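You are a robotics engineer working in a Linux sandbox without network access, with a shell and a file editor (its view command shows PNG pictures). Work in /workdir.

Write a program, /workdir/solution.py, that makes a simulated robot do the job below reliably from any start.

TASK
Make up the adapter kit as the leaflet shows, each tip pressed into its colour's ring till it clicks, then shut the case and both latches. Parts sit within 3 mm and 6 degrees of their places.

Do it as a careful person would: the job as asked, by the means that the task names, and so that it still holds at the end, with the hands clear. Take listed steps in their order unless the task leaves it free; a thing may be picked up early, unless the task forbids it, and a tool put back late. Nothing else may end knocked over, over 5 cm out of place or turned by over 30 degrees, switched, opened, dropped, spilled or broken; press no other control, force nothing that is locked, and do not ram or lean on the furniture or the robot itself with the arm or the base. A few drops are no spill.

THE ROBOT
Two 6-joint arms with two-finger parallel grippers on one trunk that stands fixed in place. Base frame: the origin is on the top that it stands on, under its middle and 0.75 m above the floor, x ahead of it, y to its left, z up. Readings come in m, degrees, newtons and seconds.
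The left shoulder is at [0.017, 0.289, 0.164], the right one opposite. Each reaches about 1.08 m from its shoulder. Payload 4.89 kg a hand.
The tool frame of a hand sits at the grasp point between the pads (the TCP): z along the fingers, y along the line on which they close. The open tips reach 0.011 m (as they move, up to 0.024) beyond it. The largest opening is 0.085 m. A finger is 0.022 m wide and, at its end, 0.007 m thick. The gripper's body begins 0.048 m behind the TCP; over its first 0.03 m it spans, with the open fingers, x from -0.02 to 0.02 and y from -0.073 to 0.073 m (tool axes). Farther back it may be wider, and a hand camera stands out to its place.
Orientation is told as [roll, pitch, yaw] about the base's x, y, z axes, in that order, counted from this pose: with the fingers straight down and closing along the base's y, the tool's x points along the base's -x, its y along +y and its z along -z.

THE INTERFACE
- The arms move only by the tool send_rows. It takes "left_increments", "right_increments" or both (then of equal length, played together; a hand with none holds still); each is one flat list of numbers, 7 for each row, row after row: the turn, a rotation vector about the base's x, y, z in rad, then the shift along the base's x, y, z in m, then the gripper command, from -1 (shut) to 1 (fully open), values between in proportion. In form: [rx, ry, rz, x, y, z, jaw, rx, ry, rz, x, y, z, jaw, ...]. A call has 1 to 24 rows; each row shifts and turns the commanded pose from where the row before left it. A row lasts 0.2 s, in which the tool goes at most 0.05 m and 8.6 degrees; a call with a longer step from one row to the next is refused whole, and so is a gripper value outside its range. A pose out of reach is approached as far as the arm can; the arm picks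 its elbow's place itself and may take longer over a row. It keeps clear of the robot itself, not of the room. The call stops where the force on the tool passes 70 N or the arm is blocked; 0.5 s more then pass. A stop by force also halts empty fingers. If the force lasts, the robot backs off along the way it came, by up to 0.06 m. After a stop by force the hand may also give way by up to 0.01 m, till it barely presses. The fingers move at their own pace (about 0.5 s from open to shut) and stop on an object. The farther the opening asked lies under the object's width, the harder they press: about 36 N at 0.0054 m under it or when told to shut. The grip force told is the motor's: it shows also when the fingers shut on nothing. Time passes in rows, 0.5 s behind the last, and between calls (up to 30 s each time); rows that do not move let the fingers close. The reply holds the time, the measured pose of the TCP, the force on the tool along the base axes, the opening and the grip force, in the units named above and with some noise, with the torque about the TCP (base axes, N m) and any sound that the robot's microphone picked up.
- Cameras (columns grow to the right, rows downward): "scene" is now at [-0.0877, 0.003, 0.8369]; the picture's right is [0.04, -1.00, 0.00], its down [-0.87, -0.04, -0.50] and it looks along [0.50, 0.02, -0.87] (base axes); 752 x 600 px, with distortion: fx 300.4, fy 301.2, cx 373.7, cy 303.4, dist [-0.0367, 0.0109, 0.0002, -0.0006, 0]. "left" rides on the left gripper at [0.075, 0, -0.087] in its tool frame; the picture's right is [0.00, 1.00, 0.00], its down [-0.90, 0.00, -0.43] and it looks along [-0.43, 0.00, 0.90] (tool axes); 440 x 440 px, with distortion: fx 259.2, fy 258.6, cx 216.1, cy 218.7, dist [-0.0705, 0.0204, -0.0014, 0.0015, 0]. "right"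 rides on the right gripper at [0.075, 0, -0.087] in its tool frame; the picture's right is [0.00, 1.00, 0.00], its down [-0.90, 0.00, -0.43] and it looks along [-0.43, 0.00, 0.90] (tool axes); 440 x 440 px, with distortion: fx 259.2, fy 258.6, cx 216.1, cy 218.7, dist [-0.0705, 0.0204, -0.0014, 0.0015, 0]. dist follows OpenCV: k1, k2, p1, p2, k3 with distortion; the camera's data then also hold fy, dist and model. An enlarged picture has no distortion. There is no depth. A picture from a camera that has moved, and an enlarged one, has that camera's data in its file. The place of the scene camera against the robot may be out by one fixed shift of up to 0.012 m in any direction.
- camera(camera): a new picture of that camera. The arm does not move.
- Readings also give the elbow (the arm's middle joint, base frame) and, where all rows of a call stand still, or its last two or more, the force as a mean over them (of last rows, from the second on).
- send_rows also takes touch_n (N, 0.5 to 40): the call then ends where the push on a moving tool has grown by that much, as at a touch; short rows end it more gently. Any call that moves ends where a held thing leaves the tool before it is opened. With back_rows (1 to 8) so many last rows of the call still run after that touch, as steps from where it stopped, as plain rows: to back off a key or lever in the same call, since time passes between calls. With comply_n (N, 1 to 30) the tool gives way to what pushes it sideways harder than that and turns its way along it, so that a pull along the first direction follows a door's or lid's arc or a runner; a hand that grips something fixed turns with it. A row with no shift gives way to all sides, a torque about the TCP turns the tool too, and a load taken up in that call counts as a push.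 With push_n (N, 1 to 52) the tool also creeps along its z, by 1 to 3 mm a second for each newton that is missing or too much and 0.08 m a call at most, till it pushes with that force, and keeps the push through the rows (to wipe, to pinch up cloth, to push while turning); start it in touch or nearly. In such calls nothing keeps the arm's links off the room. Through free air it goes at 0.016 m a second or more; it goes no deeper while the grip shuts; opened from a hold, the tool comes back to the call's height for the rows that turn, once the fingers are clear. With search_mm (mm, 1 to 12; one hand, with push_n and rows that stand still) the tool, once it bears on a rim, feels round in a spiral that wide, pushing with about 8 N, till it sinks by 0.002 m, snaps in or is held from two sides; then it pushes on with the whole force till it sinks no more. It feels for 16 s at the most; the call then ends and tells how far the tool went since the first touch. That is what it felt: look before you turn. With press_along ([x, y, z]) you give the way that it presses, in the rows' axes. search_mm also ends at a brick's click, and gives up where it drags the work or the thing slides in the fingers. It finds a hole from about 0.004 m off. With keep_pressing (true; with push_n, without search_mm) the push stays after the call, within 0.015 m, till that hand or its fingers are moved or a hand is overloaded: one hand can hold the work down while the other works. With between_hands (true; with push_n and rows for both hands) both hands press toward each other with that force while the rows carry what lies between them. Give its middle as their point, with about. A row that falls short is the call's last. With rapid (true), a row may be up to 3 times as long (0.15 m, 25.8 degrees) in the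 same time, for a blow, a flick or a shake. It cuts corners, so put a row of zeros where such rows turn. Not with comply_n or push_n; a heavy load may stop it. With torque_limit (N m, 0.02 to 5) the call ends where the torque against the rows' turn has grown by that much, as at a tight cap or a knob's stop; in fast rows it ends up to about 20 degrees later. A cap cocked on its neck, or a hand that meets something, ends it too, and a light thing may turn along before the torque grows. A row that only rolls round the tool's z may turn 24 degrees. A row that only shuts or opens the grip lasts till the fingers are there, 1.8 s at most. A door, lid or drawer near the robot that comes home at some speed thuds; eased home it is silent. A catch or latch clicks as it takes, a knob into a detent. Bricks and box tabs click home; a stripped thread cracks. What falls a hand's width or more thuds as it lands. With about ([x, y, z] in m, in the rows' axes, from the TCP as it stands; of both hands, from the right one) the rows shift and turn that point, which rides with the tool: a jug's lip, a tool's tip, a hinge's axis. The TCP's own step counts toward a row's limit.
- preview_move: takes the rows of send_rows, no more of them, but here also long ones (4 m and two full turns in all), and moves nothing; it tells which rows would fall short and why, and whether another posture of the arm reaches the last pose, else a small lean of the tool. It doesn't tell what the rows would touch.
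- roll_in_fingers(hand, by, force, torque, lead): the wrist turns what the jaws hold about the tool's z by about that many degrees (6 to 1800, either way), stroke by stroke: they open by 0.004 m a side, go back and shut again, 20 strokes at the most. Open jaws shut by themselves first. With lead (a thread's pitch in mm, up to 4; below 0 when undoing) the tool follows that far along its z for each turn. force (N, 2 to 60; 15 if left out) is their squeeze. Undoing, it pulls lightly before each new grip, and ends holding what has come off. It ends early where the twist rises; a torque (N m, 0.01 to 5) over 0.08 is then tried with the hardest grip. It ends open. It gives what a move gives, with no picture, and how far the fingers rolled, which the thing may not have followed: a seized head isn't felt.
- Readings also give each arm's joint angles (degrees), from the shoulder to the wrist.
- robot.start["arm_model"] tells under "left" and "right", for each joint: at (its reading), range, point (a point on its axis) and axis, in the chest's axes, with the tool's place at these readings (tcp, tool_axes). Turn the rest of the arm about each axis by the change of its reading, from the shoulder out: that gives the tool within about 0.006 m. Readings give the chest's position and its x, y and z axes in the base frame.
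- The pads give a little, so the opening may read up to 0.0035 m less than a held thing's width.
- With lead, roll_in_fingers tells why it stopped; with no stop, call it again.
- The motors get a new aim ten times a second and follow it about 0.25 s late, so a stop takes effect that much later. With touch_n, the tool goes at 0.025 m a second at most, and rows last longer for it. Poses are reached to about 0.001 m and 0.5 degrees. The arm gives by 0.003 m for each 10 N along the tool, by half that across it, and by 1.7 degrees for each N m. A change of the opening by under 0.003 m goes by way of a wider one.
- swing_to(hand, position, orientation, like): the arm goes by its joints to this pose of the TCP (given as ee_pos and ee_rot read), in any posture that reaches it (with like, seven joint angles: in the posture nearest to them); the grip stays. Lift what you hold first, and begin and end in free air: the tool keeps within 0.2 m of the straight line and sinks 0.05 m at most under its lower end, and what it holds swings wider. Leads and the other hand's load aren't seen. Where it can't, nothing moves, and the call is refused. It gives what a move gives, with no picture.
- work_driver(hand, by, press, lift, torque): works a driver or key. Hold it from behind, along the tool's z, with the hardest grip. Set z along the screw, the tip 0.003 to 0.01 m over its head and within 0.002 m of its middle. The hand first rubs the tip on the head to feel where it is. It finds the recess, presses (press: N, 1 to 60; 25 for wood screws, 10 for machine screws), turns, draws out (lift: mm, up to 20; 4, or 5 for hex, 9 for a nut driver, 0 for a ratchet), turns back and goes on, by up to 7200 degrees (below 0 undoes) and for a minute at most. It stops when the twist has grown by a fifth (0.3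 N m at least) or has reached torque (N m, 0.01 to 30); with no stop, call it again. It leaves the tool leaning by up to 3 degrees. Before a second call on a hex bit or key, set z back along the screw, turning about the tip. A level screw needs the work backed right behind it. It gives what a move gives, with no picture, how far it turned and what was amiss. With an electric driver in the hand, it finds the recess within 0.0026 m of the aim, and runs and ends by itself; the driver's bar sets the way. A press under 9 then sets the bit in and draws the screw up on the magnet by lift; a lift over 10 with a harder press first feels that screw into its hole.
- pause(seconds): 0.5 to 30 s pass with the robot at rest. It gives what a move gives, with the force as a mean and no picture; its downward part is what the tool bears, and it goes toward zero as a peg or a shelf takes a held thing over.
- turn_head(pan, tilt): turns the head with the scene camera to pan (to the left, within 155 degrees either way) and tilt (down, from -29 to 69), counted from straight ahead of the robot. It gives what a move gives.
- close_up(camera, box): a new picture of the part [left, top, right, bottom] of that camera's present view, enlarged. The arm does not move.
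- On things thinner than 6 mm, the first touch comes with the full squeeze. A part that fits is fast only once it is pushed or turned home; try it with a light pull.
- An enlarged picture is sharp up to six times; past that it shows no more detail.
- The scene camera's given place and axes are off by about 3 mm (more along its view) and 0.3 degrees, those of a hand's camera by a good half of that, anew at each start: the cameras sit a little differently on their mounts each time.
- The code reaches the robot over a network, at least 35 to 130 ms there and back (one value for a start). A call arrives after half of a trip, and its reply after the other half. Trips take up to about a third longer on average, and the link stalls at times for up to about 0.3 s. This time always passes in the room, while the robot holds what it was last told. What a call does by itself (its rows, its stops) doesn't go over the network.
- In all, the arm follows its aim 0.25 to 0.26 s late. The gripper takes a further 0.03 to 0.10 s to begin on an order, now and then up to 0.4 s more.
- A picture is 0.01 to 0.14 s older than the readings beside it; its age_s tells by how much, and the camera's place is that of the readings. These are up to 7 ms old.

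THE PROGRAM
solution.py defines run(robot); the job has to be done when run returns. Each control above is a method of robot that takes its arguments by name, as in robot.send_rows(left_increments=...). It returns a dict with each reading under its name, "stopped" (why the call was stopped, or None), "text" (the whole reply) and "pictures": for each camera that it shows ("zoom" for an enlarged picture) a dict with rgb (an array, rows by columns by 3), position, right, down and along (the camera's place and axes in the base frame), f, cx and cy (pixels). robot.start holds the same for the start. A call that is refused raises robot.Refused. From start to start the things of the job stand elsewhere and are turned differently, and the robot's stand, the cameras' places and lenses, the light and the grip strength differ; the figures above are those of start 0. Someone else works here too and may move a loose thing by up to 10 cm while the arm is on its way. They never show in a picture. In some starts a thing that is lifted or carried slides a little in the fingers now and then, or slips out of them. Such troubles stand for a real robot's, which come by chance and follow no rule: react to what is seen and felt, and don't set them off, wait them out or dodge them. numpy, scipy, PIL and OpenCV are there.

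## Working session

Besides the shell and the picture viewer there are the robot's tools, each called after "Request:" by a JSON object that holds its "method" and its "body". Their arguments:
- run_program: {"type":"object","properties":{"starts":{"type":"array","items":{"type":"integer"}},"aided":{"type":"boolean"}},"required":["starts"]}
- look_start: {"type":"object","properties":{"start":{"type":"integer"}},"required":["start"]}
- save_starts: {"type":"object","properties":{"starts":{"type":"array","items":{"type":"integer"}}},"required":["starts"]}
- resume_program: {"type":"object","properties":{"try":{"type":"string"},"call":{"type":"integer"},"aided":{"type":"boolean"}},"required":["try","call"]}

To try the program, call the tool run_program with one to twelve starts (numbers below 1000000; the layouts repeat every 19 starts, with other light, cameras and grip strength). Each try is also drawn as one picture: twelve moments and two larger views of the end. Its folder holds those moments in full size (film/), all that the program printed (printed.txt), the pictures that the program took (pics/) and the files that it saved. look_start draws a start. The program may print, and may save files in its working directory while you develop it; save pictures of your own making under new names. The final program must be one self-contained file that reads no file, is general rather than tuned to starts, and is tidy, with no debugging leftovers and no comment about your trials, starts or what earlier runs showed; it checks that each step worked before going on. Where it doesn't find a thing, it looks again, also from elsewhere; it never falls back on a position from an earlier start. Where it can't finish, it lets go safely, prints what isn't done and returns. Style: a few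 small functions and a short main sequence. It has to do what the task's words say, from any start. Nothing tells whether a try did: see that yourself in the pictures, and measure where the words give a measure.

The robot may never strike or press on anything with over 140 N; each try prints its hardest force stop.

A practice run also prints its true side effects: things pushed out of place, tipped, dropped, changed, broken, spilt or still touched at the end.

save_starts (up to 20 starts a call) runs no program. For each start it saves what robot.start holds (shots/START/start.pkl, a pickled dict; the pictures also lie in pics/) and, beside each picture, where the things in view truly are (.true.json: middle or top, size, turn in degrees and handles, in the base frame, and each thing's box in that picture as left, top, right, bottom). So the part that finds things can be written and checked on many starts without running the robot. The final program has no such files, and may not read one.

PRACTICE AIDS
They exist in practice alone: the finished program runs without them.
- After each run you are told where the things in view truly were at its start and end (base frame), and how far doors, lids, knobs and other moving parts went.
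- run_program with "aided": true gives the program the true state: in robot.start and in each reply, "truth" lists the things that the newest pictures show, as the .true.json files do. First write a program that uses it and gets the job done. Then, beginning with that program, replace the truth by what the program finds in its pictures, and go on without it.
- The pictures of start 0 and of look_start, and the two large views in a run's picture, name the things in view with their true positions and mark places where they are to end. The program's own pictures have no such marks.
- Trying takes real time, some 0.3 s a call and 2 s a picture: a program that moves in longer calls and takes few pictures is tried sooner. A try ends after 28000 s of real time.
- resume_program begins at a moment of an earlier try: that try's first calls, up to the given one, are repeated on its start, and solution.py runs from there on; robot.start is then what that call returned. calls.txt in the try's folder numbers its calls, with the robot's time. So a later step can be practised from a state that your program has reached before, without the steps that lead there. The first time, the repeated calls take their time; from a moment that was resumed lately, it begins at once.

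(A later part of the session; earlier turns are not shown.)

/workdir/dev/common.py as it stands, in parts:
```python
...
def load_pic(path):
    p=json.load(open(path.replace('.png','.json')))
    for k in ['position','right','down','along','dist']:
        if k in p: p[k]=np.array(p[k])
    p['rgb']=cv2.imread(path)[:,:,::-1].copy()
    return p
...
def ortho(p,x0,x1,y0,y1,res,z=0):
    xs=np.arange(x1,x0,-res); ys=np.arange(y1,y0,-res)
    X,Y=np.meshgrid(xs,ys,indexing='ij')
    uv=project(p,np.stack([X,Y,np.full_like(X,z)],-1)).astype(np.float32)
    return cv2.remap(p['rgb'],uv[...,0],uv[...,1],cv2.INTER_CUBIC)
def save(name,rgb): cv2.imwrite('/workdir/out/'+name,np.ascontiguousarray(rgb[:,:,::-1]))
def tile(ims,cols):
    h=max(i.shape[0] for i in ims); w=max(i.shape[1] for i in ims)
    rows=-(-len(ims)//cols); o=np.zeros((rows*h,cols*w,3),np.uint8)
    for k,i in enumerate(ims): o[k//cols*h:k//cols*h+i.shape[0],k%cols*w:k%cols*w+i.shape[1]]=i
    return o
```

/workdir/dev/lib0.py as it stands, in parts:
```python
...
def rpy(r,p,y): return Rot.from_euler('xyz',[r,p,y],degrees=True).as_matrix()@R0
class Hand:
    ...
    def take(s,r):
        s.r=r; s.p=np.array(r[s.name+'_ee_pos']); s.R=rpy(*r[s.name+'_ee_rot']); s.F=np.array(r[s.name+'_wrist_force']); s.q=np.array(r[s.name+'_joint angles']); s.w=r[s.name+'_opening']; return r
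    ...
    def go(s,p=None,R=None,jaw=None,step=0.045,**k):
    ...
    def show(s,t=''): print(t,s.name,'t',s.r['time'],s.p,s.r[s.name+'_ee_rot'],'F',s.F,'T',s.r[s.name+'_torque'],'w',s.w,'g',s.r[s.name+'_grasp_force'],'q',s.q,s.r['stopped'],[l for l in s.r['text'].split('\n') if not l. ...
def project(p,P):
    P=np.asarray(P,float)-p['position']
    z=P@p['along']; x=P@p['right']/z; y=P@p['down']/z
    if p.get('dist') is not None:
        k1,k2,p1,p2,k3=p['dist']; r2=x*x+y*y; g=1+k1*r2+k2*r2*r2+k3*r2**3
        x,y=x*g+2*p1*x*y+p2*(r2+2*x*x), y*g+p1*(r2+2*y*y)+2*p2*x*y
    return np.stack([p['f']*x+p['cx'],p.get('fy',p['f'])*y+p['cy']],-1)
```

Request:
{"method": "run_program", "body": {"starts": [3]}}

```text
start 3: the program ran to its end; ended at 4 s after 9 calls; force stops 0; side effects: none; picture: runs/004_start3/film.png
truly, at the start (base frame, m): kit case middle [0.367, 0.067, 0.011], turned 85.0 degrees; white power brick middle [0.416, 0.36, 0.019], turned -96.0 degrees; tied white lead middle [0.347, 0.364, 0.016], turned -99.0 degrees; black car plug middle [0.257, 0.339, 0.016], turned 87.0 degrees; slant pin mains head middle [0.416, -0.242, 0.035], turned 2.0 degrees; round pin mains head middle [0.428, -0.415, 0.025], turned -65.0 degrees; flat pin mains head middle [0.199, -0.228, 0.026], turned 34.0 degrees; three pin mains head middle [0.403, -0.138, 0.037], turned 164.0 degrees; white barrel tip middle [0.205, -0.284, 0.006], turned -82.0 degrees; yellow barrel tip middle [0.46, -0.278, 0.017], turned -162.0 degrees; red barrel tip middle [0.214, -0.115, 0.017], turned 126.0 degrees; pink barrel tip middle [0.315, -0.416, 0.017], turned 122.0 degrees; purple barrel tip middle [0.309, -0.29, 0.023], turned 40.0 degrees; blue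 barrel tip middle [0.321, -0.467, 0.017], turned -56.0 degrees; green barrel tip middle [0.383, -0.385, 0.017], turned -56.0 degrees; black barrel tip middle [0.339, -0.377, 0.017], turned 69.0 degrees
truly, at the end (base frame, m): kit case middle [0.367, 0.067, 0.011], turned 85.0 degrees; white power brick middle [0.416, 0.36, 0.019], turned -96.0 degrees; tied white lead middle [0.347, 0.364, 0.016], turned -99.0 degrees; black car plug middle [0.257, 0.339, 0.016], turned 87.0 degrees; slant pin mains head middle [0.416, -0.242, 0.035], turned 2.0 degrees; round pin mains head middle [0.428, -0.415, 0.025], turned -65.0 degrees; flat pin mains head middle [0.199, -0.228, 0.026], turned 34.0 degrees; three pin mains head middle [0.403, -0.138, 0.037], turned 164.0 degrees; white barrel tip middle [0.205, -0.284, 0.006], turned -82.0 degrees; yellow barrel tip middle [0.46, -0.278, 0.017], turned -162.0 degrees; orange barrel tip middle [0.213, -0.343, 0.017], turned 122.0 degrees; red barrel tip middle [0.214, -0.115, 0.017], turned 126.0 degrees; pink barrel tip middle [0.315, -0.416, 0.017], turned 122.0 degrees; purple barrel tip middle [0.309, -0.29, 0.023], turned 40.0 degrees; blue barrel tip middle [0.321, -0.467, 0.017], turned -56.0 degrees; teal barrel tip middle [0.229, -0.419, 0.017], turned 24.0 degrees
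truly, parts that move: left orange latch turns from 0 (shut) to 80 (open) degrees: 80 at the start, 80 to 80 on the way, 80 at the end
3, -0.4, -0.3]
left_torque: [-0.02, -0.01, 0.0]
left_opening: 0.0852
left_grasp_force: 0.2
left_joint angles: [33.0, 12.7, 0.0, 85.5, 98.1, 90.0, 33.0]
left_elbow: [0.1341, 0.3617, 0.5753]
right_ee_pos: [0.3487, -0.2995, 0.3495]
right_ee_rot: [-0.4, -0.1, 0.0]
right_wrist_force: [-0.4, 0.3, 0.3]
right_torque: [0.02, -0.02, 0.04]
right_opening: 0.0853
right_grasp_force: 0.0
right_joint angles: [-2.4, -28.9, 0.0, 110.7, 82.0, 90.4, -2.3]
right_elbow: [-0.1445, -0.4044, 0.5352]
right joints allow a turn about the tool's z of: [170.0, -170.0]
chest position: [0.0001, -0.0001, 0.1642]
chest axes: [[1.0, -0.0001, 0.0], [0.0001, 1.0, 0.0], [0.0, 0.0, 1.0]]
head pan, tilt: [-0.1, 63.2] dict_keys(['stopped', 'text', 'time', 'left_ee_pos', 'left_ee_rot', 'left_wrist_force', 'left_torque', 'left_opening', 'left_grasp_force', 'left_joint angles', 'left_elbow', 'right_ee_pos', 'right_ee_rot', 'right_wrist_force', 'right_torque', 'right_opening', 'right_grasp_force', 'right_joint angles', 'right_elbow', "right joints allow a turn about the tool's z of", 'chest position', 'chest axes', 'head pan, tilt', 'pictures']) dict_keys([]) 1.559706211090088
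 right t 3.7 [ 0.4208 -0.3001  0.3008] [0.3, -29.7, -0.2] F [ 0.8 -0.2  0.2] T [0.03, 0.04, 0.0] w 0.0853 g 0.0 q [ -3.6 -34.8   0.  132.3 127.2  88.   -3. ] None ["right joints allow a turn about the tool's z of: [170.0, -170.0]"]
taken dict_keys(['stopped', 'text', 'taken', 'pictures']) 1.3848991394042969
1.88 times; it has an f, cx and cy of its own 2.396104574203491
1.90 times; it has an f, cx and cy of its own 3.2917447090148926
1.89 times; it has an f, cx and cy of its own 4.559185266494751
1.95 times; it has an f, cx and cy of its own 5.3136444091796875
right hand would fall short: row 1 (row 1: the arm would meet the robot's body; short by 0.185 m and 0.0 degrees; no clear posture reaches the last pose from here; it does with the tool turned by [-13.0, 0.0, -7.0] degrees about the base axes)
{'stopped': None, 'text': "right hand would fall short: row 1 (row 1: the arm would meet the robot's body; short by 0.126 m and 9.0 degrees; no clear posture reaches the last pose from here; it does with the tool turned by [-11.0, 11.0, 0.0] degrees about the base axes)", 'right hand would fall short': "row 1 (row 1: the arm would meet the robot's body; short by 0.126 m and 9.0 degrees; no clear posture reaches the last pose from here; it does with the tool turned by [-11.0, 11.0, 0.0] degrees about the base axes)", 'pictures': {}}
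```

```bash
cd /workdir/dev; cat > sheet.py <<'E'
import sys
from common import *
# usage: sheet.py run cols gain idx...
run=glob.glob(f'/workdir/runs/{int(sys.argv[1]):03d}_*')[0]; cols=int(sys.argv[2]); gain=float(sys.argv[3])
ims=[]
idx=[]
for a in sys.argv[4:]:
    if '-' in a: u,v=a.split('-'); idx+=range(int(u),int(v)+1)
    else: idx.append(int(a))
for i in idx:
    for f in sorted(glob.glob(f'{run}/pics/{i:03d}_*.png')):
        im=np.clip(cv2.imread(f)[:,:,::-1]*gain,0,255).astype(np.uint8).copy()
        cv2.putText(im,str(i),(3,16),0,0.55,(255,0,255),2); ims.append(im)
save('sheet.png',tile(ims,cols))
E
ls ../runs/004_start3/pics; cat ../runs/004_start3/calls.txt; python3 sheet.py 4 3 1.4 1-9
```

```text
000_left.json
000_left.png
000_right.json
000_right.png
000_scene.json
000_scene.png
003_right.json
003_right.png
004_zoom.json
004_zoom.png
005_zoom.json
005_zoom.png
006_zoom.json
006_zoom.png
007_zoom.json
007_zoom.png
1 2.2 s send_rows
2 3.7 s send_rows
3 3.8 s camera
4 3.9 s close_up
5 3.9 s close_up
6 4.0 s close_up
7 4.1 s close_up
8 4.2 s preview_move
9 4.3 s preview_move
```

View /workdir/out/sheet.png

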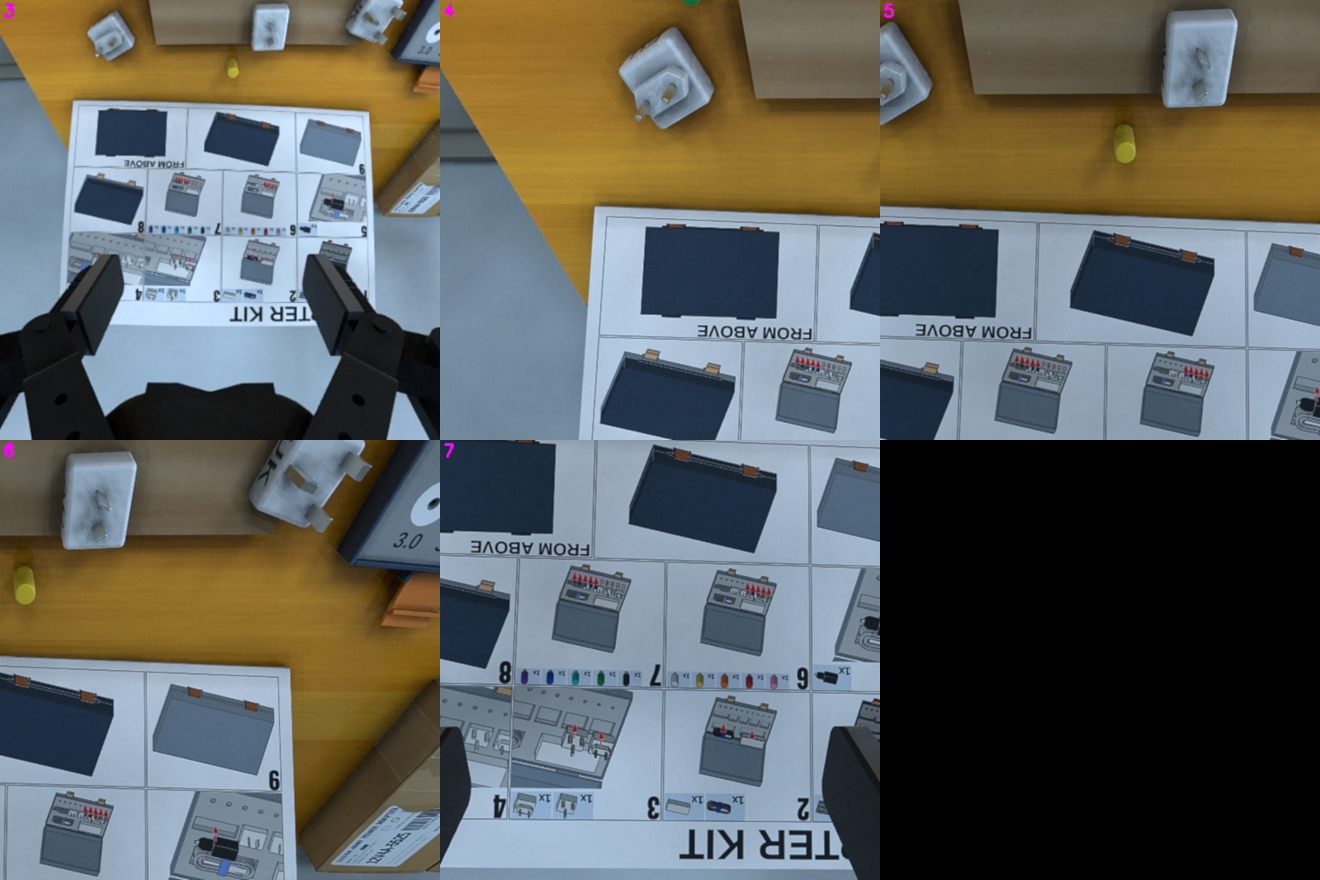

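```bash
cd /workdir; cat dev/lib0.py > solution.py; cat >> solution.py <<'E'
def run(robot):
    R=Hand(robot,'right'); L=Hand(robot,'left')
    r=R.go([0.44,-0.27,0.33],rpy(0,-40,0)); R.show()
    robot.pause(seconds=0.5)
    r=robot.camera(camera='right'); print(r['text'])
E
```

```text
(no output)
```

Request:
{"method": "resume_program", "body": {"try": "004_start3", "call": 2}}

```text
start 3: the program ran to its end; ended at 6 s after 3 calls; force stops 0; side effects: none; picture: runs/005_start3/film.png
truly, at the start (base frame, m): kit case middle [0.367, 0.067, 0.011], turned 85.0 degrees; white power brick middle [0.416, 0.36, 0.019], turned -96.0 degrees; tied white lead middle [0.347, 0.364, 0.016], turned -99.0 degrees; black car plug middle [0.257, 0.339, 0.016], turned 87.0 degrees; slant pin mains head middle [0.416, -0.242, 0.035], turned 2.0 degrees; round pin mains head middle [0.428, -0.415, 0.025], turned -65.0 degrees; flat pin mains head middle [0.199, -0.228, 0.026], turned 34.0 degrees; three pin mains head middle [0.403, -0.138, 0.037], turned 164.0 degrees; white barrel tip middle [0.205, -0.284, 0.006], turned -82.0 degrees; yellow barrel tip middle [0.46, -0.278, 0.017], turned -162.0 degrees; red barrel tip middle [0.214, -0.115, 0.017], turned 126.0 degrees; pink barrel tip middle [0.315, -0.416, 0.017], turned 122.0 degrees; purple barrel tip middle [0.309, -0.29, 0.023], turned 40.0 degrees; blue barrel tip middle [0.321, -0.467, 0.017], turned -56.0 degrees; green barrel tip middle [0.383, -0.385, 0.017], turned -56.0 degrees; black barrel tip middle [0.339, -0.377, 0.017], turned 69.0 degrees
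truly, at the end (base frame, m): kit case middle [0.367, 0.067, 0.011], turned 85.0 degrees; white power brick middle [0.416, 0.36, 0.019], turned -96.0 degrees; tied white lead middle [0.347, 0.364, 0.016], turned -99.0 degrees; black car plug middle [0.257, 0.339, 0.016], turned 87.0 degrees; slant pin mains head middle [0.416, -0.242, 0.035], turned 2.0 degrees; round pin mains head middle [0.428, -0.415, 0.025], turned -65.0 degrees; flat pin mains head middle [0.199, -0.228, 0.026], turned 34.0 degrees; three pin mains head middle [0.403, -0.138, 0.037], turned 164.0 degrees; white barrel tip middle [0.205, -0.284, 0.006], turned -82.0 degrees; yellow barrel tip middle [0.46, -0.278, 0.017], turned -162.0 degrees; orange barrel tip middle [0.213, -0.343, 0.017], turned 122.0 degrees; red barrel tip middle [0.214, -0.115, 0.017], turned 126.0 degrees; pink barrel tip middle [0.315, -0.416, 0.017], turned 122.0 degrees; purple barrel tip middle [0.309, -0.29, 0.023], turned 40.0 degrees; blue barrel tip middle [0.321, -0.467, 0.017], turned -56.0 degrees; teal barrel tip middle [0.229, -0.419, 0.017], turned 24.0 degrees
truly, parts that move: left orange latch turns from 0 (shut) to 80 (open) degrees: 80 at the start, 80 to 80 on the way, 80 at the end
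 right t 4.8 [ 0.4404 -0.27    0.3301] [0.2, -40.1, -0.1] F [-0.6  0.3  0. ] T [-0.01, 0.04, 0.01] w 0.0853 g 0.1 q [  3.9 -32.4   0.  133.  140.6  92.4   3.1] None ["right joints allow a turn about the tool's z of: [170.0, -170.0]"]
taken
```

```bash
cd /workdir/dev; ls ../runs/005_start3/pics;  python3 sheet.py 5 3 1.4 1-9
```

```text
006_right.json
006_right.png
```

View /workdir/out/sheet.png

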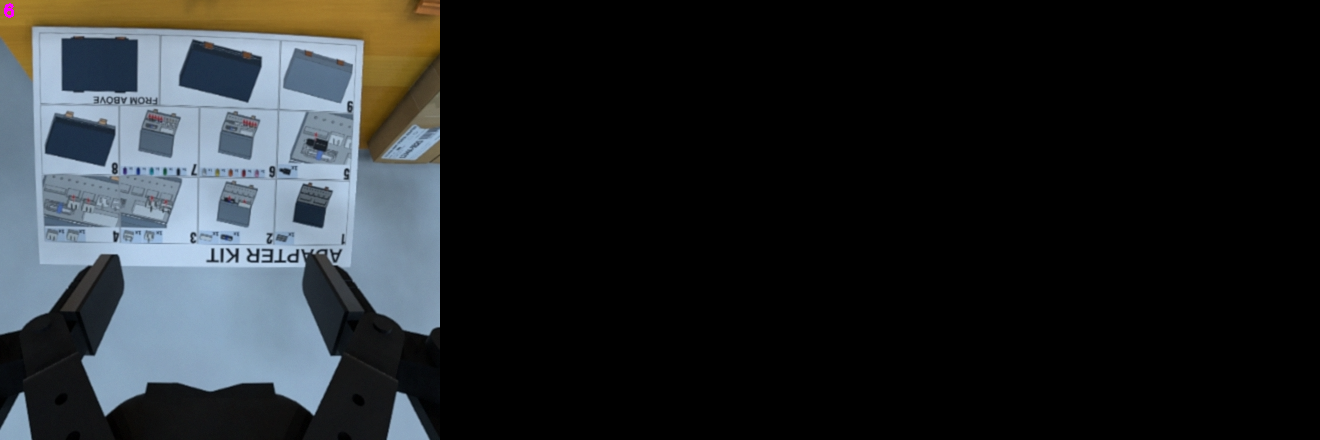

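```bash
cd /workdir; cat dev/lib0.py > solution.py; cat >> solution.py <<'E'
def run(robot):
    for b in [[198,172,276,248],[120,172,198,248],[42,170,122,248],[276,104,356,182],[198,104,278,182],[120,104,198,182],[276,35,358,112],[170,30,270,110],[42,104,122,180]]:
        robot.close_up(camera='right',box=b)
E
```

```text
(no output)
```

Request:
{"method": "resume_program", "body": {"try": "005_start3", "call": 5}}

```text
start 3: the program ran to its end; ended at 7 s after 9 calls; force stops 0; side effects: none; picture: runs/006_start3/film.png
truly, at the start (base frame, m): kit case middle [0.367, 0.067, 0.011], turned 85.0 degrees; white power brick middle [0.416, 0.36, 0.019], turned -96.0 degrees; tied white lead middle [0.347, 0.364, 0.016], turned -99.0 degrees; black car plug middle [0.257, 0.339, 0.016], turned 87.0 degrees; slant pin mains head middle [0.416, -0.242, 0.035], turned 2.0 degrees; round pin mains head middle [0.428, -0.415, 0.025], turned -65.0 degrees; flat pin mains head middle [0.199, -0.228, 0.026], turned 34.0 degrees; three pin mains head middle [0.403, -0.138, 0.037], turned 164.0 degrees; white barrel tip middle [0.205, -0.284, 0.006], turned -82.0 degrees; yellow barrel tip middle [0.46, -0.278, 0.017], turned -162.0 degrees; red barrel tip middle [0.214, -0.115, 0.017], turned 126.0 degrees; pink barrel tip middle [0.315, -0.416, 0.017], turned 122.0 degrees; purple barrel tip middle [0.309, -0.29, 0.023], turned 40.0 degrees; blue barrel tip middle [0.321, -0.467, 0.017], turned -56.0 degrees; green barrel tip middle [0.383, -0.385, 0.017], turned -56.0 degrees; black barrel tip middle [0.339, -0.377, 0.017], turned 69.0 degrees
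truly, at the end (base frame, m): kit case middle [0.367, 0.067, 0.011], turned 85.0 degrees; white power brick middle [0.416, 0.36, 0.019], turned -96.0 degrees; tied white lead middle [0.347, 0.364, 0.016], turned -99.0 degrees; black car plug middle [0.257, 0.339, 0.016], turned 87.0 degrees; slant pin mains head middle [0.416, -0.242, 0.035], turned 2.0 degrees; round pin mains head middle [0.428, -0.415, 0.025], turned -65.0 degrees; flat pin mains head middle [0.199, -0.228, 0.026], turned 34.0 degrees; three pin mains head middle [0.403, -0.138, 0.037], turned 164.0 degrees; white barrel tip middle [0.205, -0.284, 0.006], turned -82.0 degrees; yellow barrel tip middle [0.46, -0.278, 0.017], turned -162.0 degrees; orange barrel tip middle [0.213, -0.343, 0.017], turned 122.0 degrees; red barrel tip middle [0.214, -0.115, 0.017], turned 126.0 degrees; pink barrel tip middle [0.315, -0.416, 0.017], turned 122.0 degrees; purple barrel tip middle [0.309, -0.29, 0.023], turned 40.0 degrees; blue barrel tip middle [0.321, -0.467, 0.017], turned -56.0 degrees; teal barrel tip middle [0.229, -0.419, 0.017], turned 24.0 degrees
truly, parts that move: left orange latch turns from 0 (shut) to 80 (open) degrees: 80 at the start, 80 to 80 on the way, 80 at the end
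```

```bash
cd /workdir/dev; cat ../runs/005_start3/calls.txt; ls ../runs/006_start3/pics;  python3 sheet.py 6 3 1.4 1-19; python3 -c "
import cv2
a=cv2.imread('/workdir/out/sheet.png'); cv2.imwrite('/workdir/out/sheet.png',a[::-1,::-1])"
```

```text
1 2.2 s send_rows
2 3.7 s send_rows
3 4.8 s send_rows
4 5.9 s pause
5 6.0 s camera
006_right.json
006_right.png
007_zoom.json
007_zoom.png
008_zoom.json
008_zoom.png
009_zoom.json
009_zoom.png
010_zoom.json
010_zoom.png
011_zoom.json
011_zoom.png
012_zoom.json
012_zoom.png
013_zoom.json
013_zoom.png
014_zoom.json
014_zoom.png
015_zoom.json
015_zoom.png
```

View /workdir/out/sheet.png

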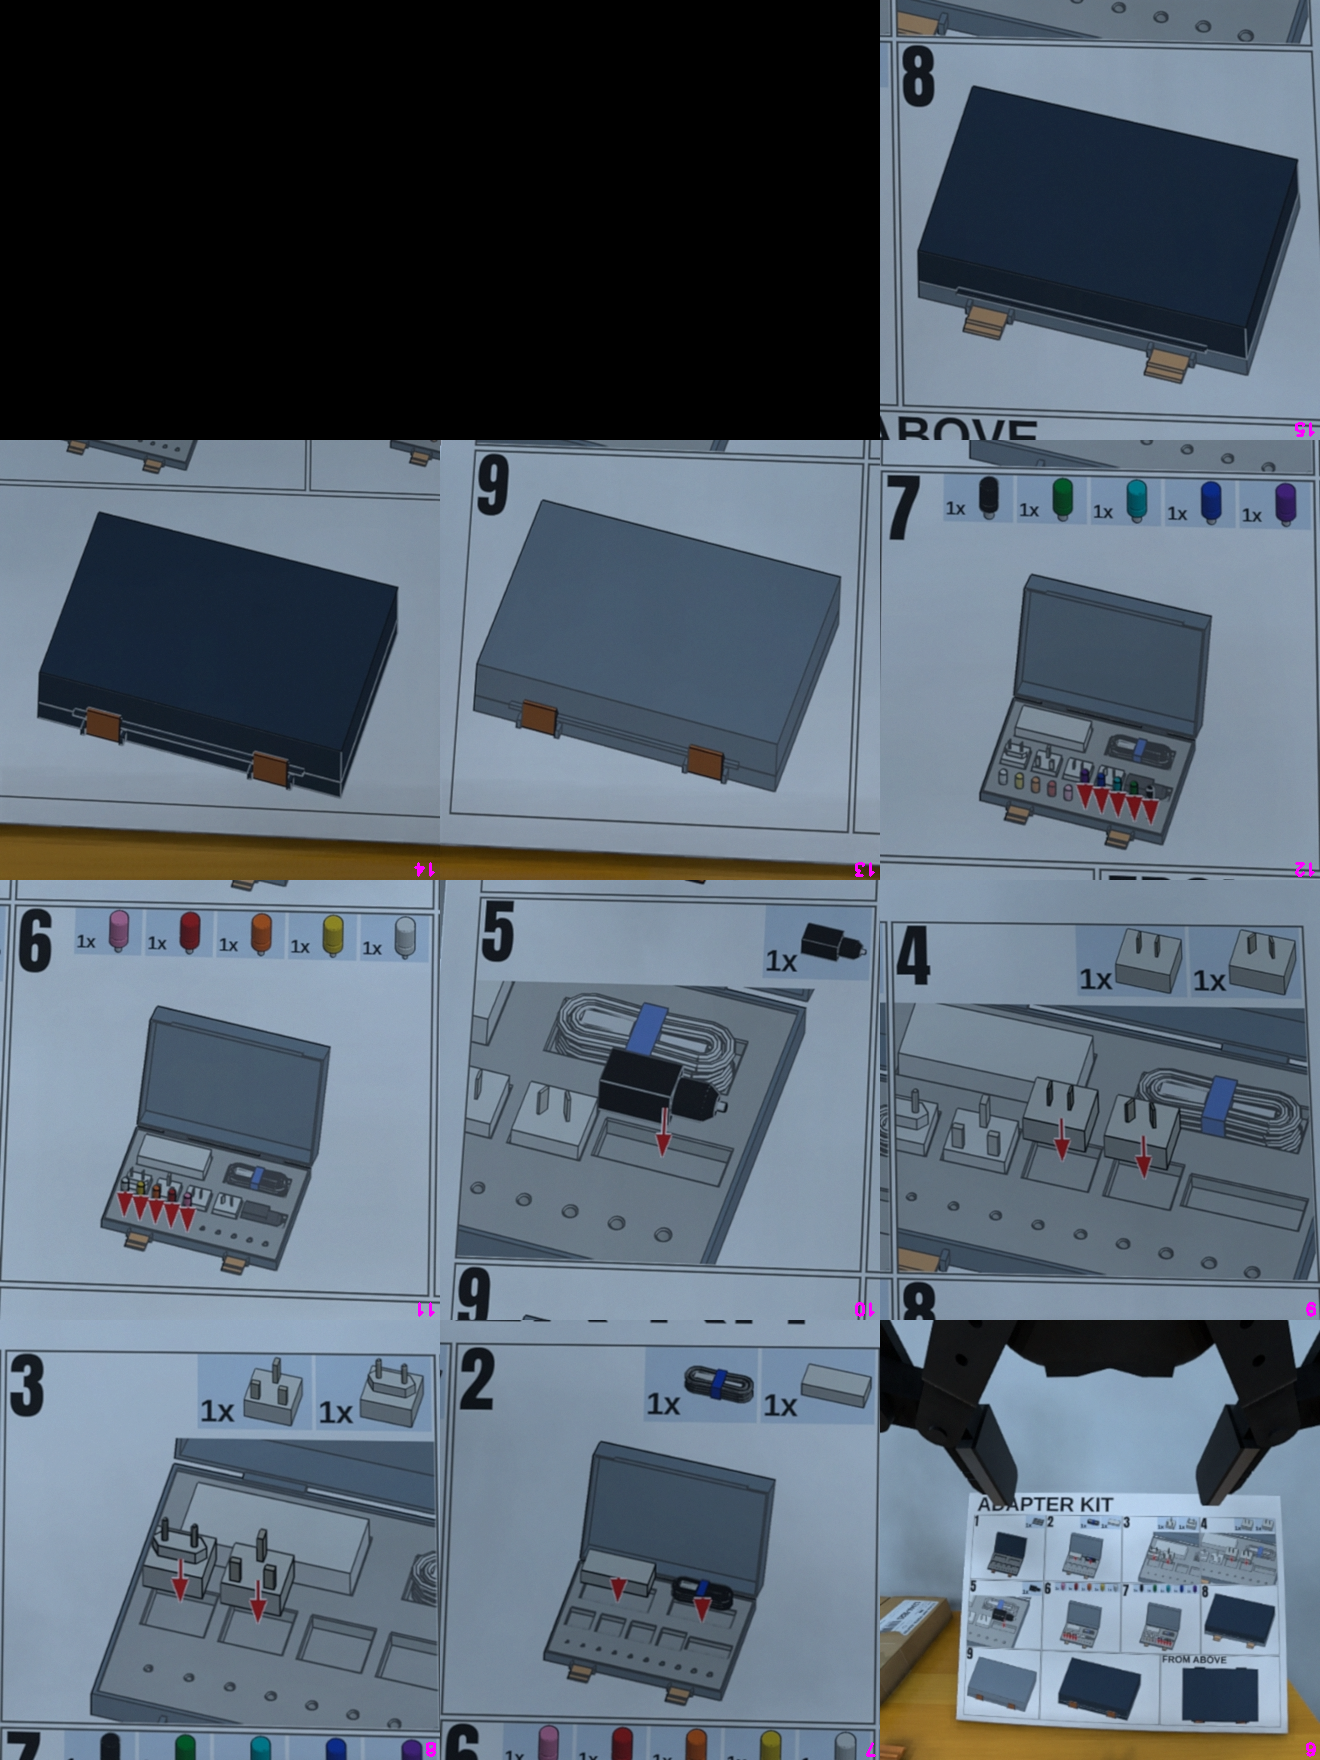

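```bash
cd /workdir; cat >> dev/lib0.py <<'E'
CAM=np.array([0.075,0,-0.087])
def look(h,P,dist,pitch=25.5,yaw=0,roll=0,off=8,via=True):
    R=Rot.from_euler('z',yaw,degrees=True).as_matrix()@rpy(roll,pitch,0)
    a=np.radians(25.5+0)-np.radians(off)
    d=R@np.array([-np.sin(a),0,np.cos(a)])
    p=np.array(P)-d*dist-R@CAM
    h.go(p,R); h.take(h.robot.pause(seconds=0.5)); h.show('look')
    h.pic=h.robot.camera(camera=h.name)['pictures'][h.name]
    return h.pic
def zoom(robot,name,pic,P,half):
    uv=project(pic,P); z=(np.array(P)-pic['position'])@pic['along']; s=half/z*pic['f']
    H,W=pic['rgb'].shape[:2]
    b=[max(0,uv[0]-s),max(0,uv[1]-s),min(W,uv[0]+s),min(H,uv[1]+s)]
    return robot.close_up(camera=name,box=[int(round(v)) for v in b])['pictures']['zoom']
E
cat dev/lib0.py > solution.py; cat >> solution.py <<'E'
def run(robot):
    R=Hand(robot,'right'); L=Hand(robot,'left')
    L.go([0.56,0.05,0.36]); L.go([0.33,0.05,0.36])
    p=look(L,[0.355,0.05,0.022],0.33,pitch=17)
    for P in [[0.40,0.12,0.022],[0.40,-0.02,0.022],[0.31,0.12,0.022],[0.31,-0.02,0.022]]: zoom(robot,'left',p,P,0.085)
    p=look(L,[0.30,0.05,0.022],0.22,pitch=-20)
    for P in [[0.24,0.13,0.012],[0.285,0.05,0.022]]: zoom(robot,'left',p,P,0.035)
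    zoom(robot,'left',p,[0.35,0.12,0.022],0.07)
    L.go([0.25,0.1,0.25])
    p=look(L,[0.24,0.13,0.012],0.22,pitch=-25,yaw=-90)
    zoom(robot,'left',p,[0.24,0.13,0.012],0.035)
    L.go([0.25,0.2,0.3])
    p=look(L,[0.47,0.18,0.12],0.27,pitch=-40,yaw=-80)
    zoom(robot,'left',p,[0.51,0.17,0.2],0.06)
    zoom(robot,'left',p,[0.46,0.17,0.03],0.06)
    L.go([0.35,0.33,0.3],rpy(0,0,0))
    p=look(L,[0.37,0.33,0.02],0.30,pitch=17)
    for P in [[0.382,0.343,0.02],[0.313,0.342,0.016],[0.481,0.277,0.012]]: zoom(robot,'left',p,P,0.065)
    p=look(L,[0.40,0.33,0.02],0.28,pitch=-25)
    for P in [[0.382,0.343,0.02],[0.313,0.342,0.016],[0.481,0.277,0.012]]: zoom(robot,'left',p,P,0.065)
E
```

```text
(no output)
```

Request:
{"method": "run_program", "body": {"starts": [6], "aided": true}}

```text
start 6: the program ran to its end; ended at 29 s after 39 calls; force stops 0; side effects: none; picture: runs/007_start6/film.png
truly, at the start (base frame, m): kit case middle [0.355, 0.05, 0.011], turned -90.0 degrees; white power brick middle [0.382, 0.343, 0.019], turned -91.0 degrees; tied white lead middle [0.313, 0.342, 0.016], turned -94.0 degrees; black car plug middle [0.481, 0.277, 0.012], turned 100.0 degrees; slant pin mains head middle [0.241, -0.14, 0.035], turned 72.0 degrees; round pin mains head middle [0.464, -0.321, 0.031], turned -30.0 degrees; three pin mains head middle [0.294, -0.268, 0.037], turned -20.0 degrees; white barrel tip middle [0.195, -0.257, 0.006], turned 89.0 degrees; yellow barrel tip middle [0.214, -0.197, 0.017], turned 130.0 degrees; red barrel tip middle [0.222, 0.011, 0.017], turned 130.0 degrees; pink barrel tip middle [0.43, -0.456, 0.017], turned -21.0 degrees; purple barrel tip middle [0.368, -0.115, 0.006], turned 179.0 degrees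; blue barrel tip middle [0.318, -0.122, 0.017], turned 45.0 degrees; teal barrel tip middle [0.294, -0.411, 0.017], turned 31.0 degrees; green barrel tip middle [0.208, 0.06, 0.017], turned -48.0 degrees; black barrel tip middle [0.211, -0.045, 0.017], turned 89.0 degrees
truly, at the end (base frame, m): kit case middle [0.355, 0.05, 0.011], turned -90.0 degrees; white power brick middle [0.382, 0.343, 0.019], turned -91.0 degrees; tied white lead middle [0.313, 0.342, 0.016], turned -94.0 degrees; black car plug middle [0.481, 0.277, 0.012], turned 100.0 degrees; slant pin mains head middle [0.241, -0.14, 0.035], turned 72.0 degrees; round pin mains head middle [0.464, -0.321, 0.031], turned -30.0 degrees; three pin mains head middle [0.294, -0.268, 0.037], turned -20.0 degrees; white barrel tip middle [0.195, -0.257, 0.006], turned 89.0 degrees; yellow barrel tip middle [0.214, -0.197, 0.017], turned 130.0 degrees; red barrel tip middle [0.222, 0.011, 0.017], turned 130.0 degrees; pink barrel tip middle [0.43, -0.456, 0.017], turned -21.0 degrees; purple barrel tip middle [0.368, -0.115, 0.006], turned 179.0 degrees; blue barrel tip middle [0.318, -0.122, 0.017], turned 45.0 degrees; teal barrel tip middle [0.294, -0.411, 0.017], turned 31.0 degrees; green barrel tip middle [0.208, 0.06, 0.017], turned -48.0 degrees; black barrel tip middle [0.211, -0.045, 0.017], turned 89.0 degrees
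look left t 5.9 [0.4002 0.0505 0.246 ] [0.0, 17.1, -0.1] F [-0.2 -0.4 -0.1] T [0.02, 0.01, -0.02] w 0.0853 g 0.0 q [27.9  7.7  0.  94.3 86.7 82.1 26.8] None []
look left t 9.2 [0.2675 0.0497 0.1391] [-0.1, -20.0, 0.0] F [ 0.8  0.8 -1. ] T [0.02, -0.05, 0.01] w 0.0853 g 0.1 q [ 51.3  -5.2   0.  133.5 141.2 105.4  49.5] None []
look left t 15.0 [0.2402 0.1712 0.1284] [0.2, -25.1, -89.8] F [0.  0.7 1.2] T [0.06, 0.0, 0.0] w 0.0853 g 0.0 q [  3.7 -40.7   0.  152.  113.4  65.  -85.6] None []
look left t 19.5 [0.4494 0.2953 0.2477] [0.1, -40.0, -80.3] F [ 0.1  0.7 -0.1] T [0.03, 0.0, 0.01] w 0.0853 g 0.1 q [ -26.1  -18.5    0.   125.    93.2   51.9 -111. ] None []
look left t 24.9 [0.4132 0.3314 0.2155] [-0.4, 17.0, -0.2] F [-0.6  0.1  0.3] T [0.0, 0.0, 0.02] w 0.0853 g 0.0 q [ -6.5  -8.2   0.  114.3  89.1  91.5  -6.4] None []
look left t 28.4 [0.3147 0.3266 0.1773] [0.2, -25.0, 0.2] F [ 0.1 -0.2 -0.6] T [-0.03, -0.05, -0.01] w 0.0853 g 0.0 q [-16.4 -58.6   0.  153.  118.6  83.4 -14.8] None []
```

```bash
cd /workdir/dev; python3 sheet.py 7 4 1.4 1-32
```

```text
(no output)
```

View /workdir/out/sheet.png

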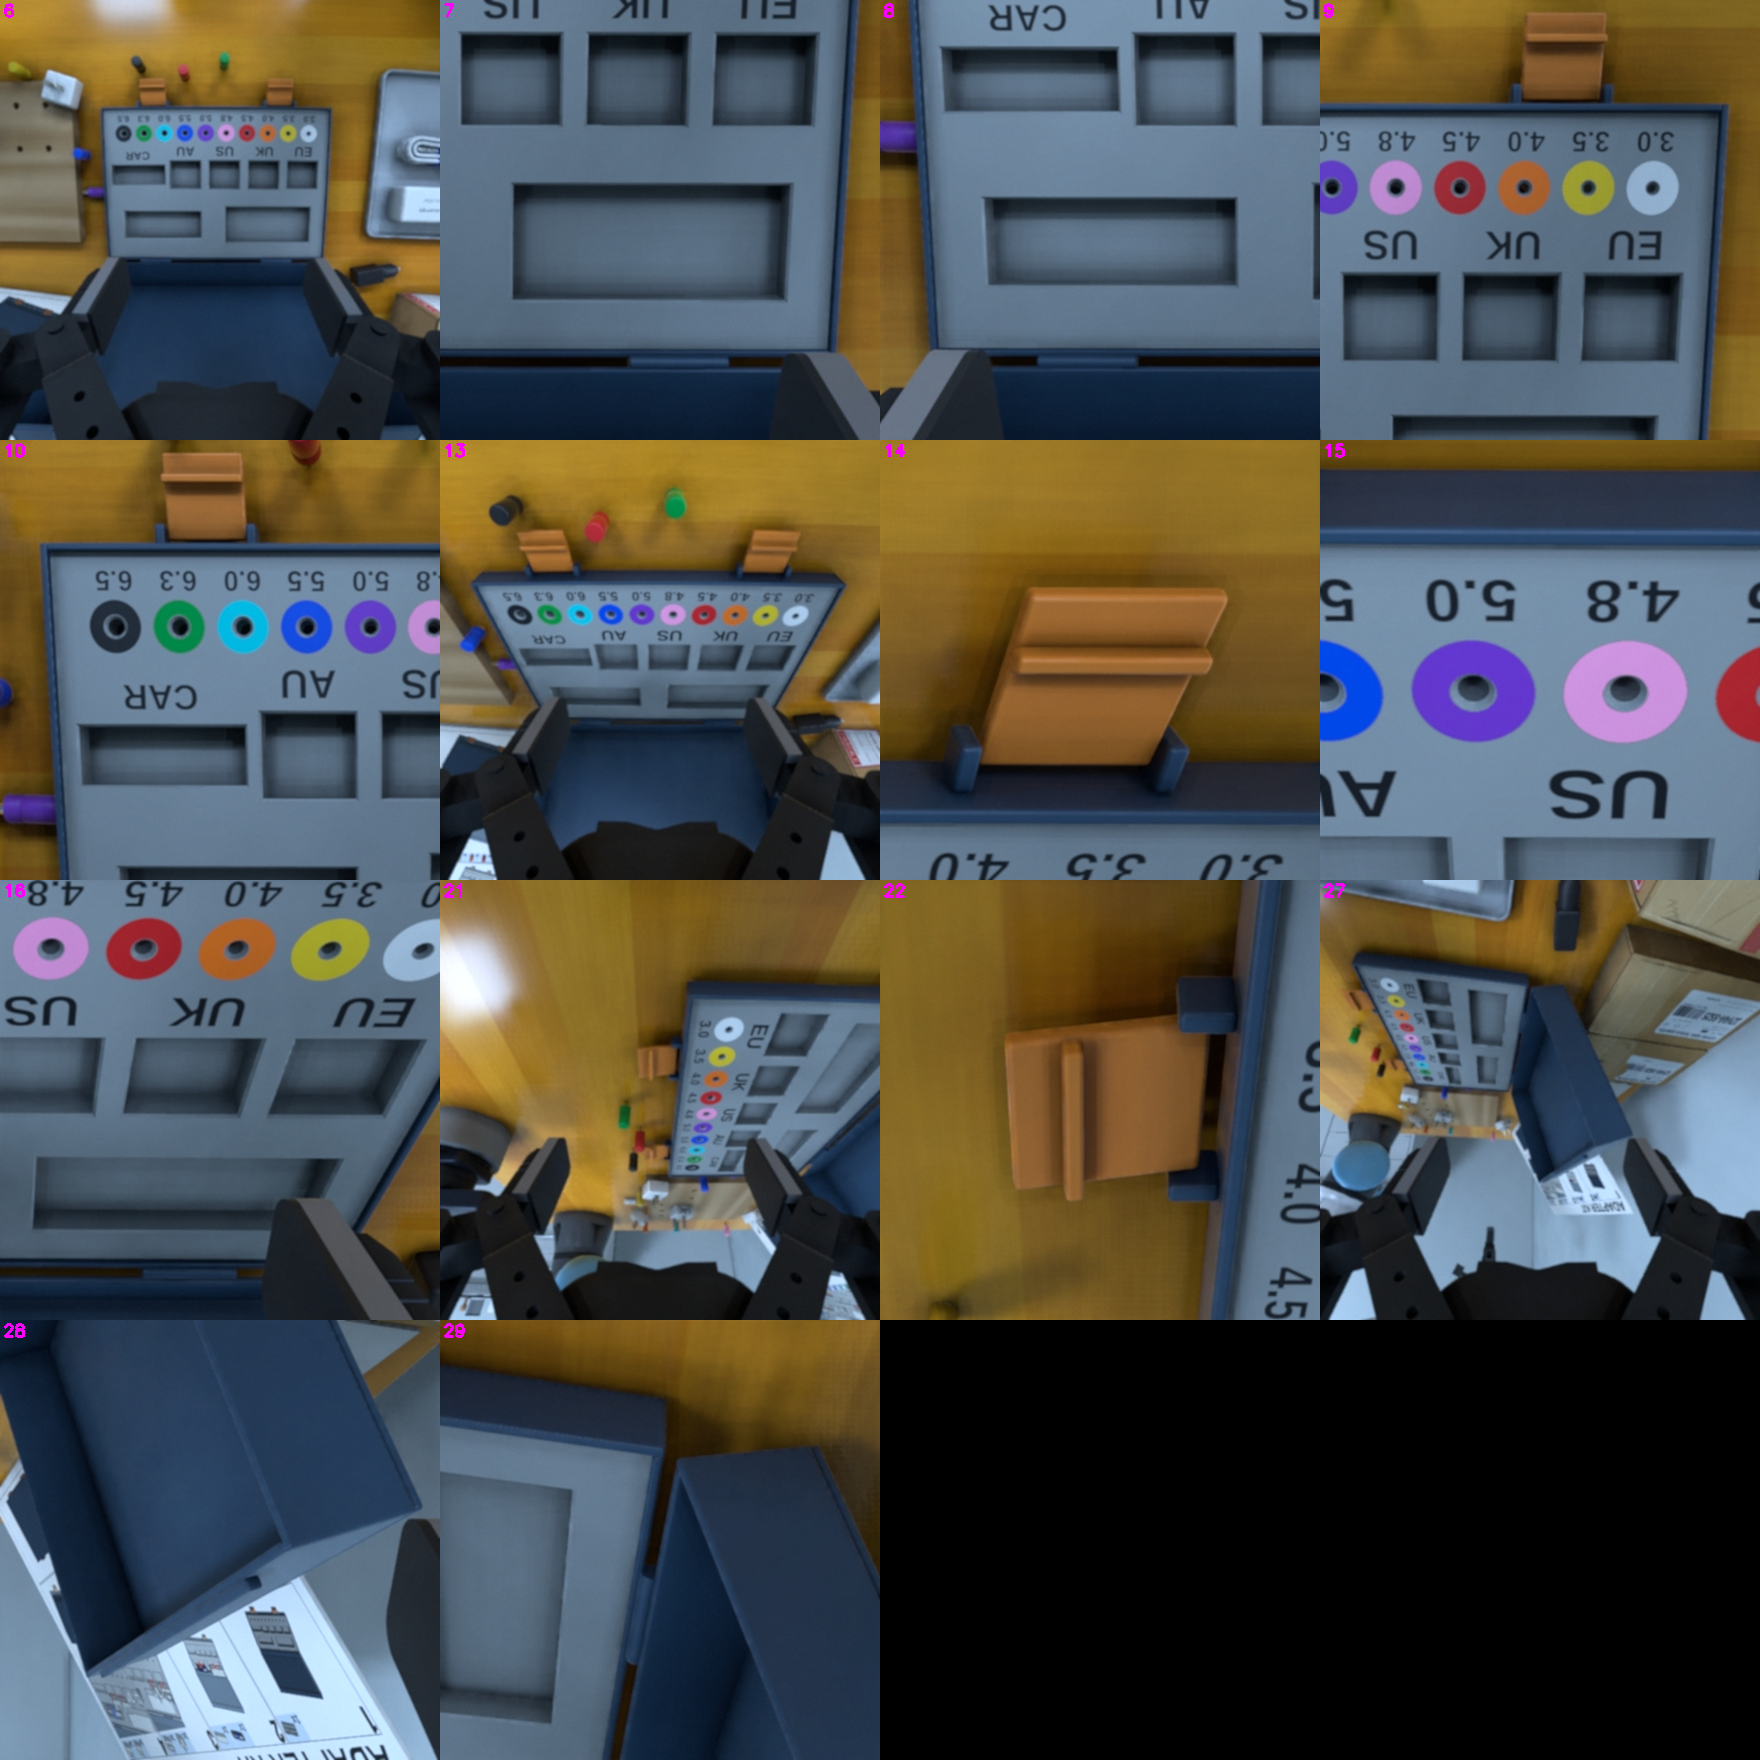

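```bash
cd /workdir/dev; python3 sheet.py 7 4 1.3 33-45; python3 -c "
from common import *
import matplotlib
" ; python3 -c "
from common import *
acc=0;n=0
for i in [7,8,9,10]:
    p=load_pic(f'../runs/007_start6/pics/{i:03d}_zoom.png')
    o=ortho(p,0.205,0.475,-0.11,0.21,0.00025,z=0.022).astype(float)
    m=(o.sum(2)>0)[...,None]; acc=acc+o; n=n+m
o=np.clip(acc/np.maximum(n,1)*1.5,0,255).astype(np.uint8).copy()
for k in range(-150,160,10):
    u=int(640+k*4); cv2.line(o,(u,0),(u,14 if k%50 else 1080),(255,0,0),1); cv2.putText(o,str(k),(u-10,28),0,0.35,(255,255,0),1)
for k in range(-150,120,10):
    v=int(480-k*4); cv2.line(o,(0,v),(14 if k%50 else 1280,v),(255,0,0),1); cv2.putText(o,str(k),(16,v+4),0,0.35,(255,255,0),1)
save('o.png',o)
"
```

```text
Traceback (most recent call last):
  File "<string>", line 3, in <module>
    import matplotlib
ModuleNotFoundError: No module named 'matplotlib'
```

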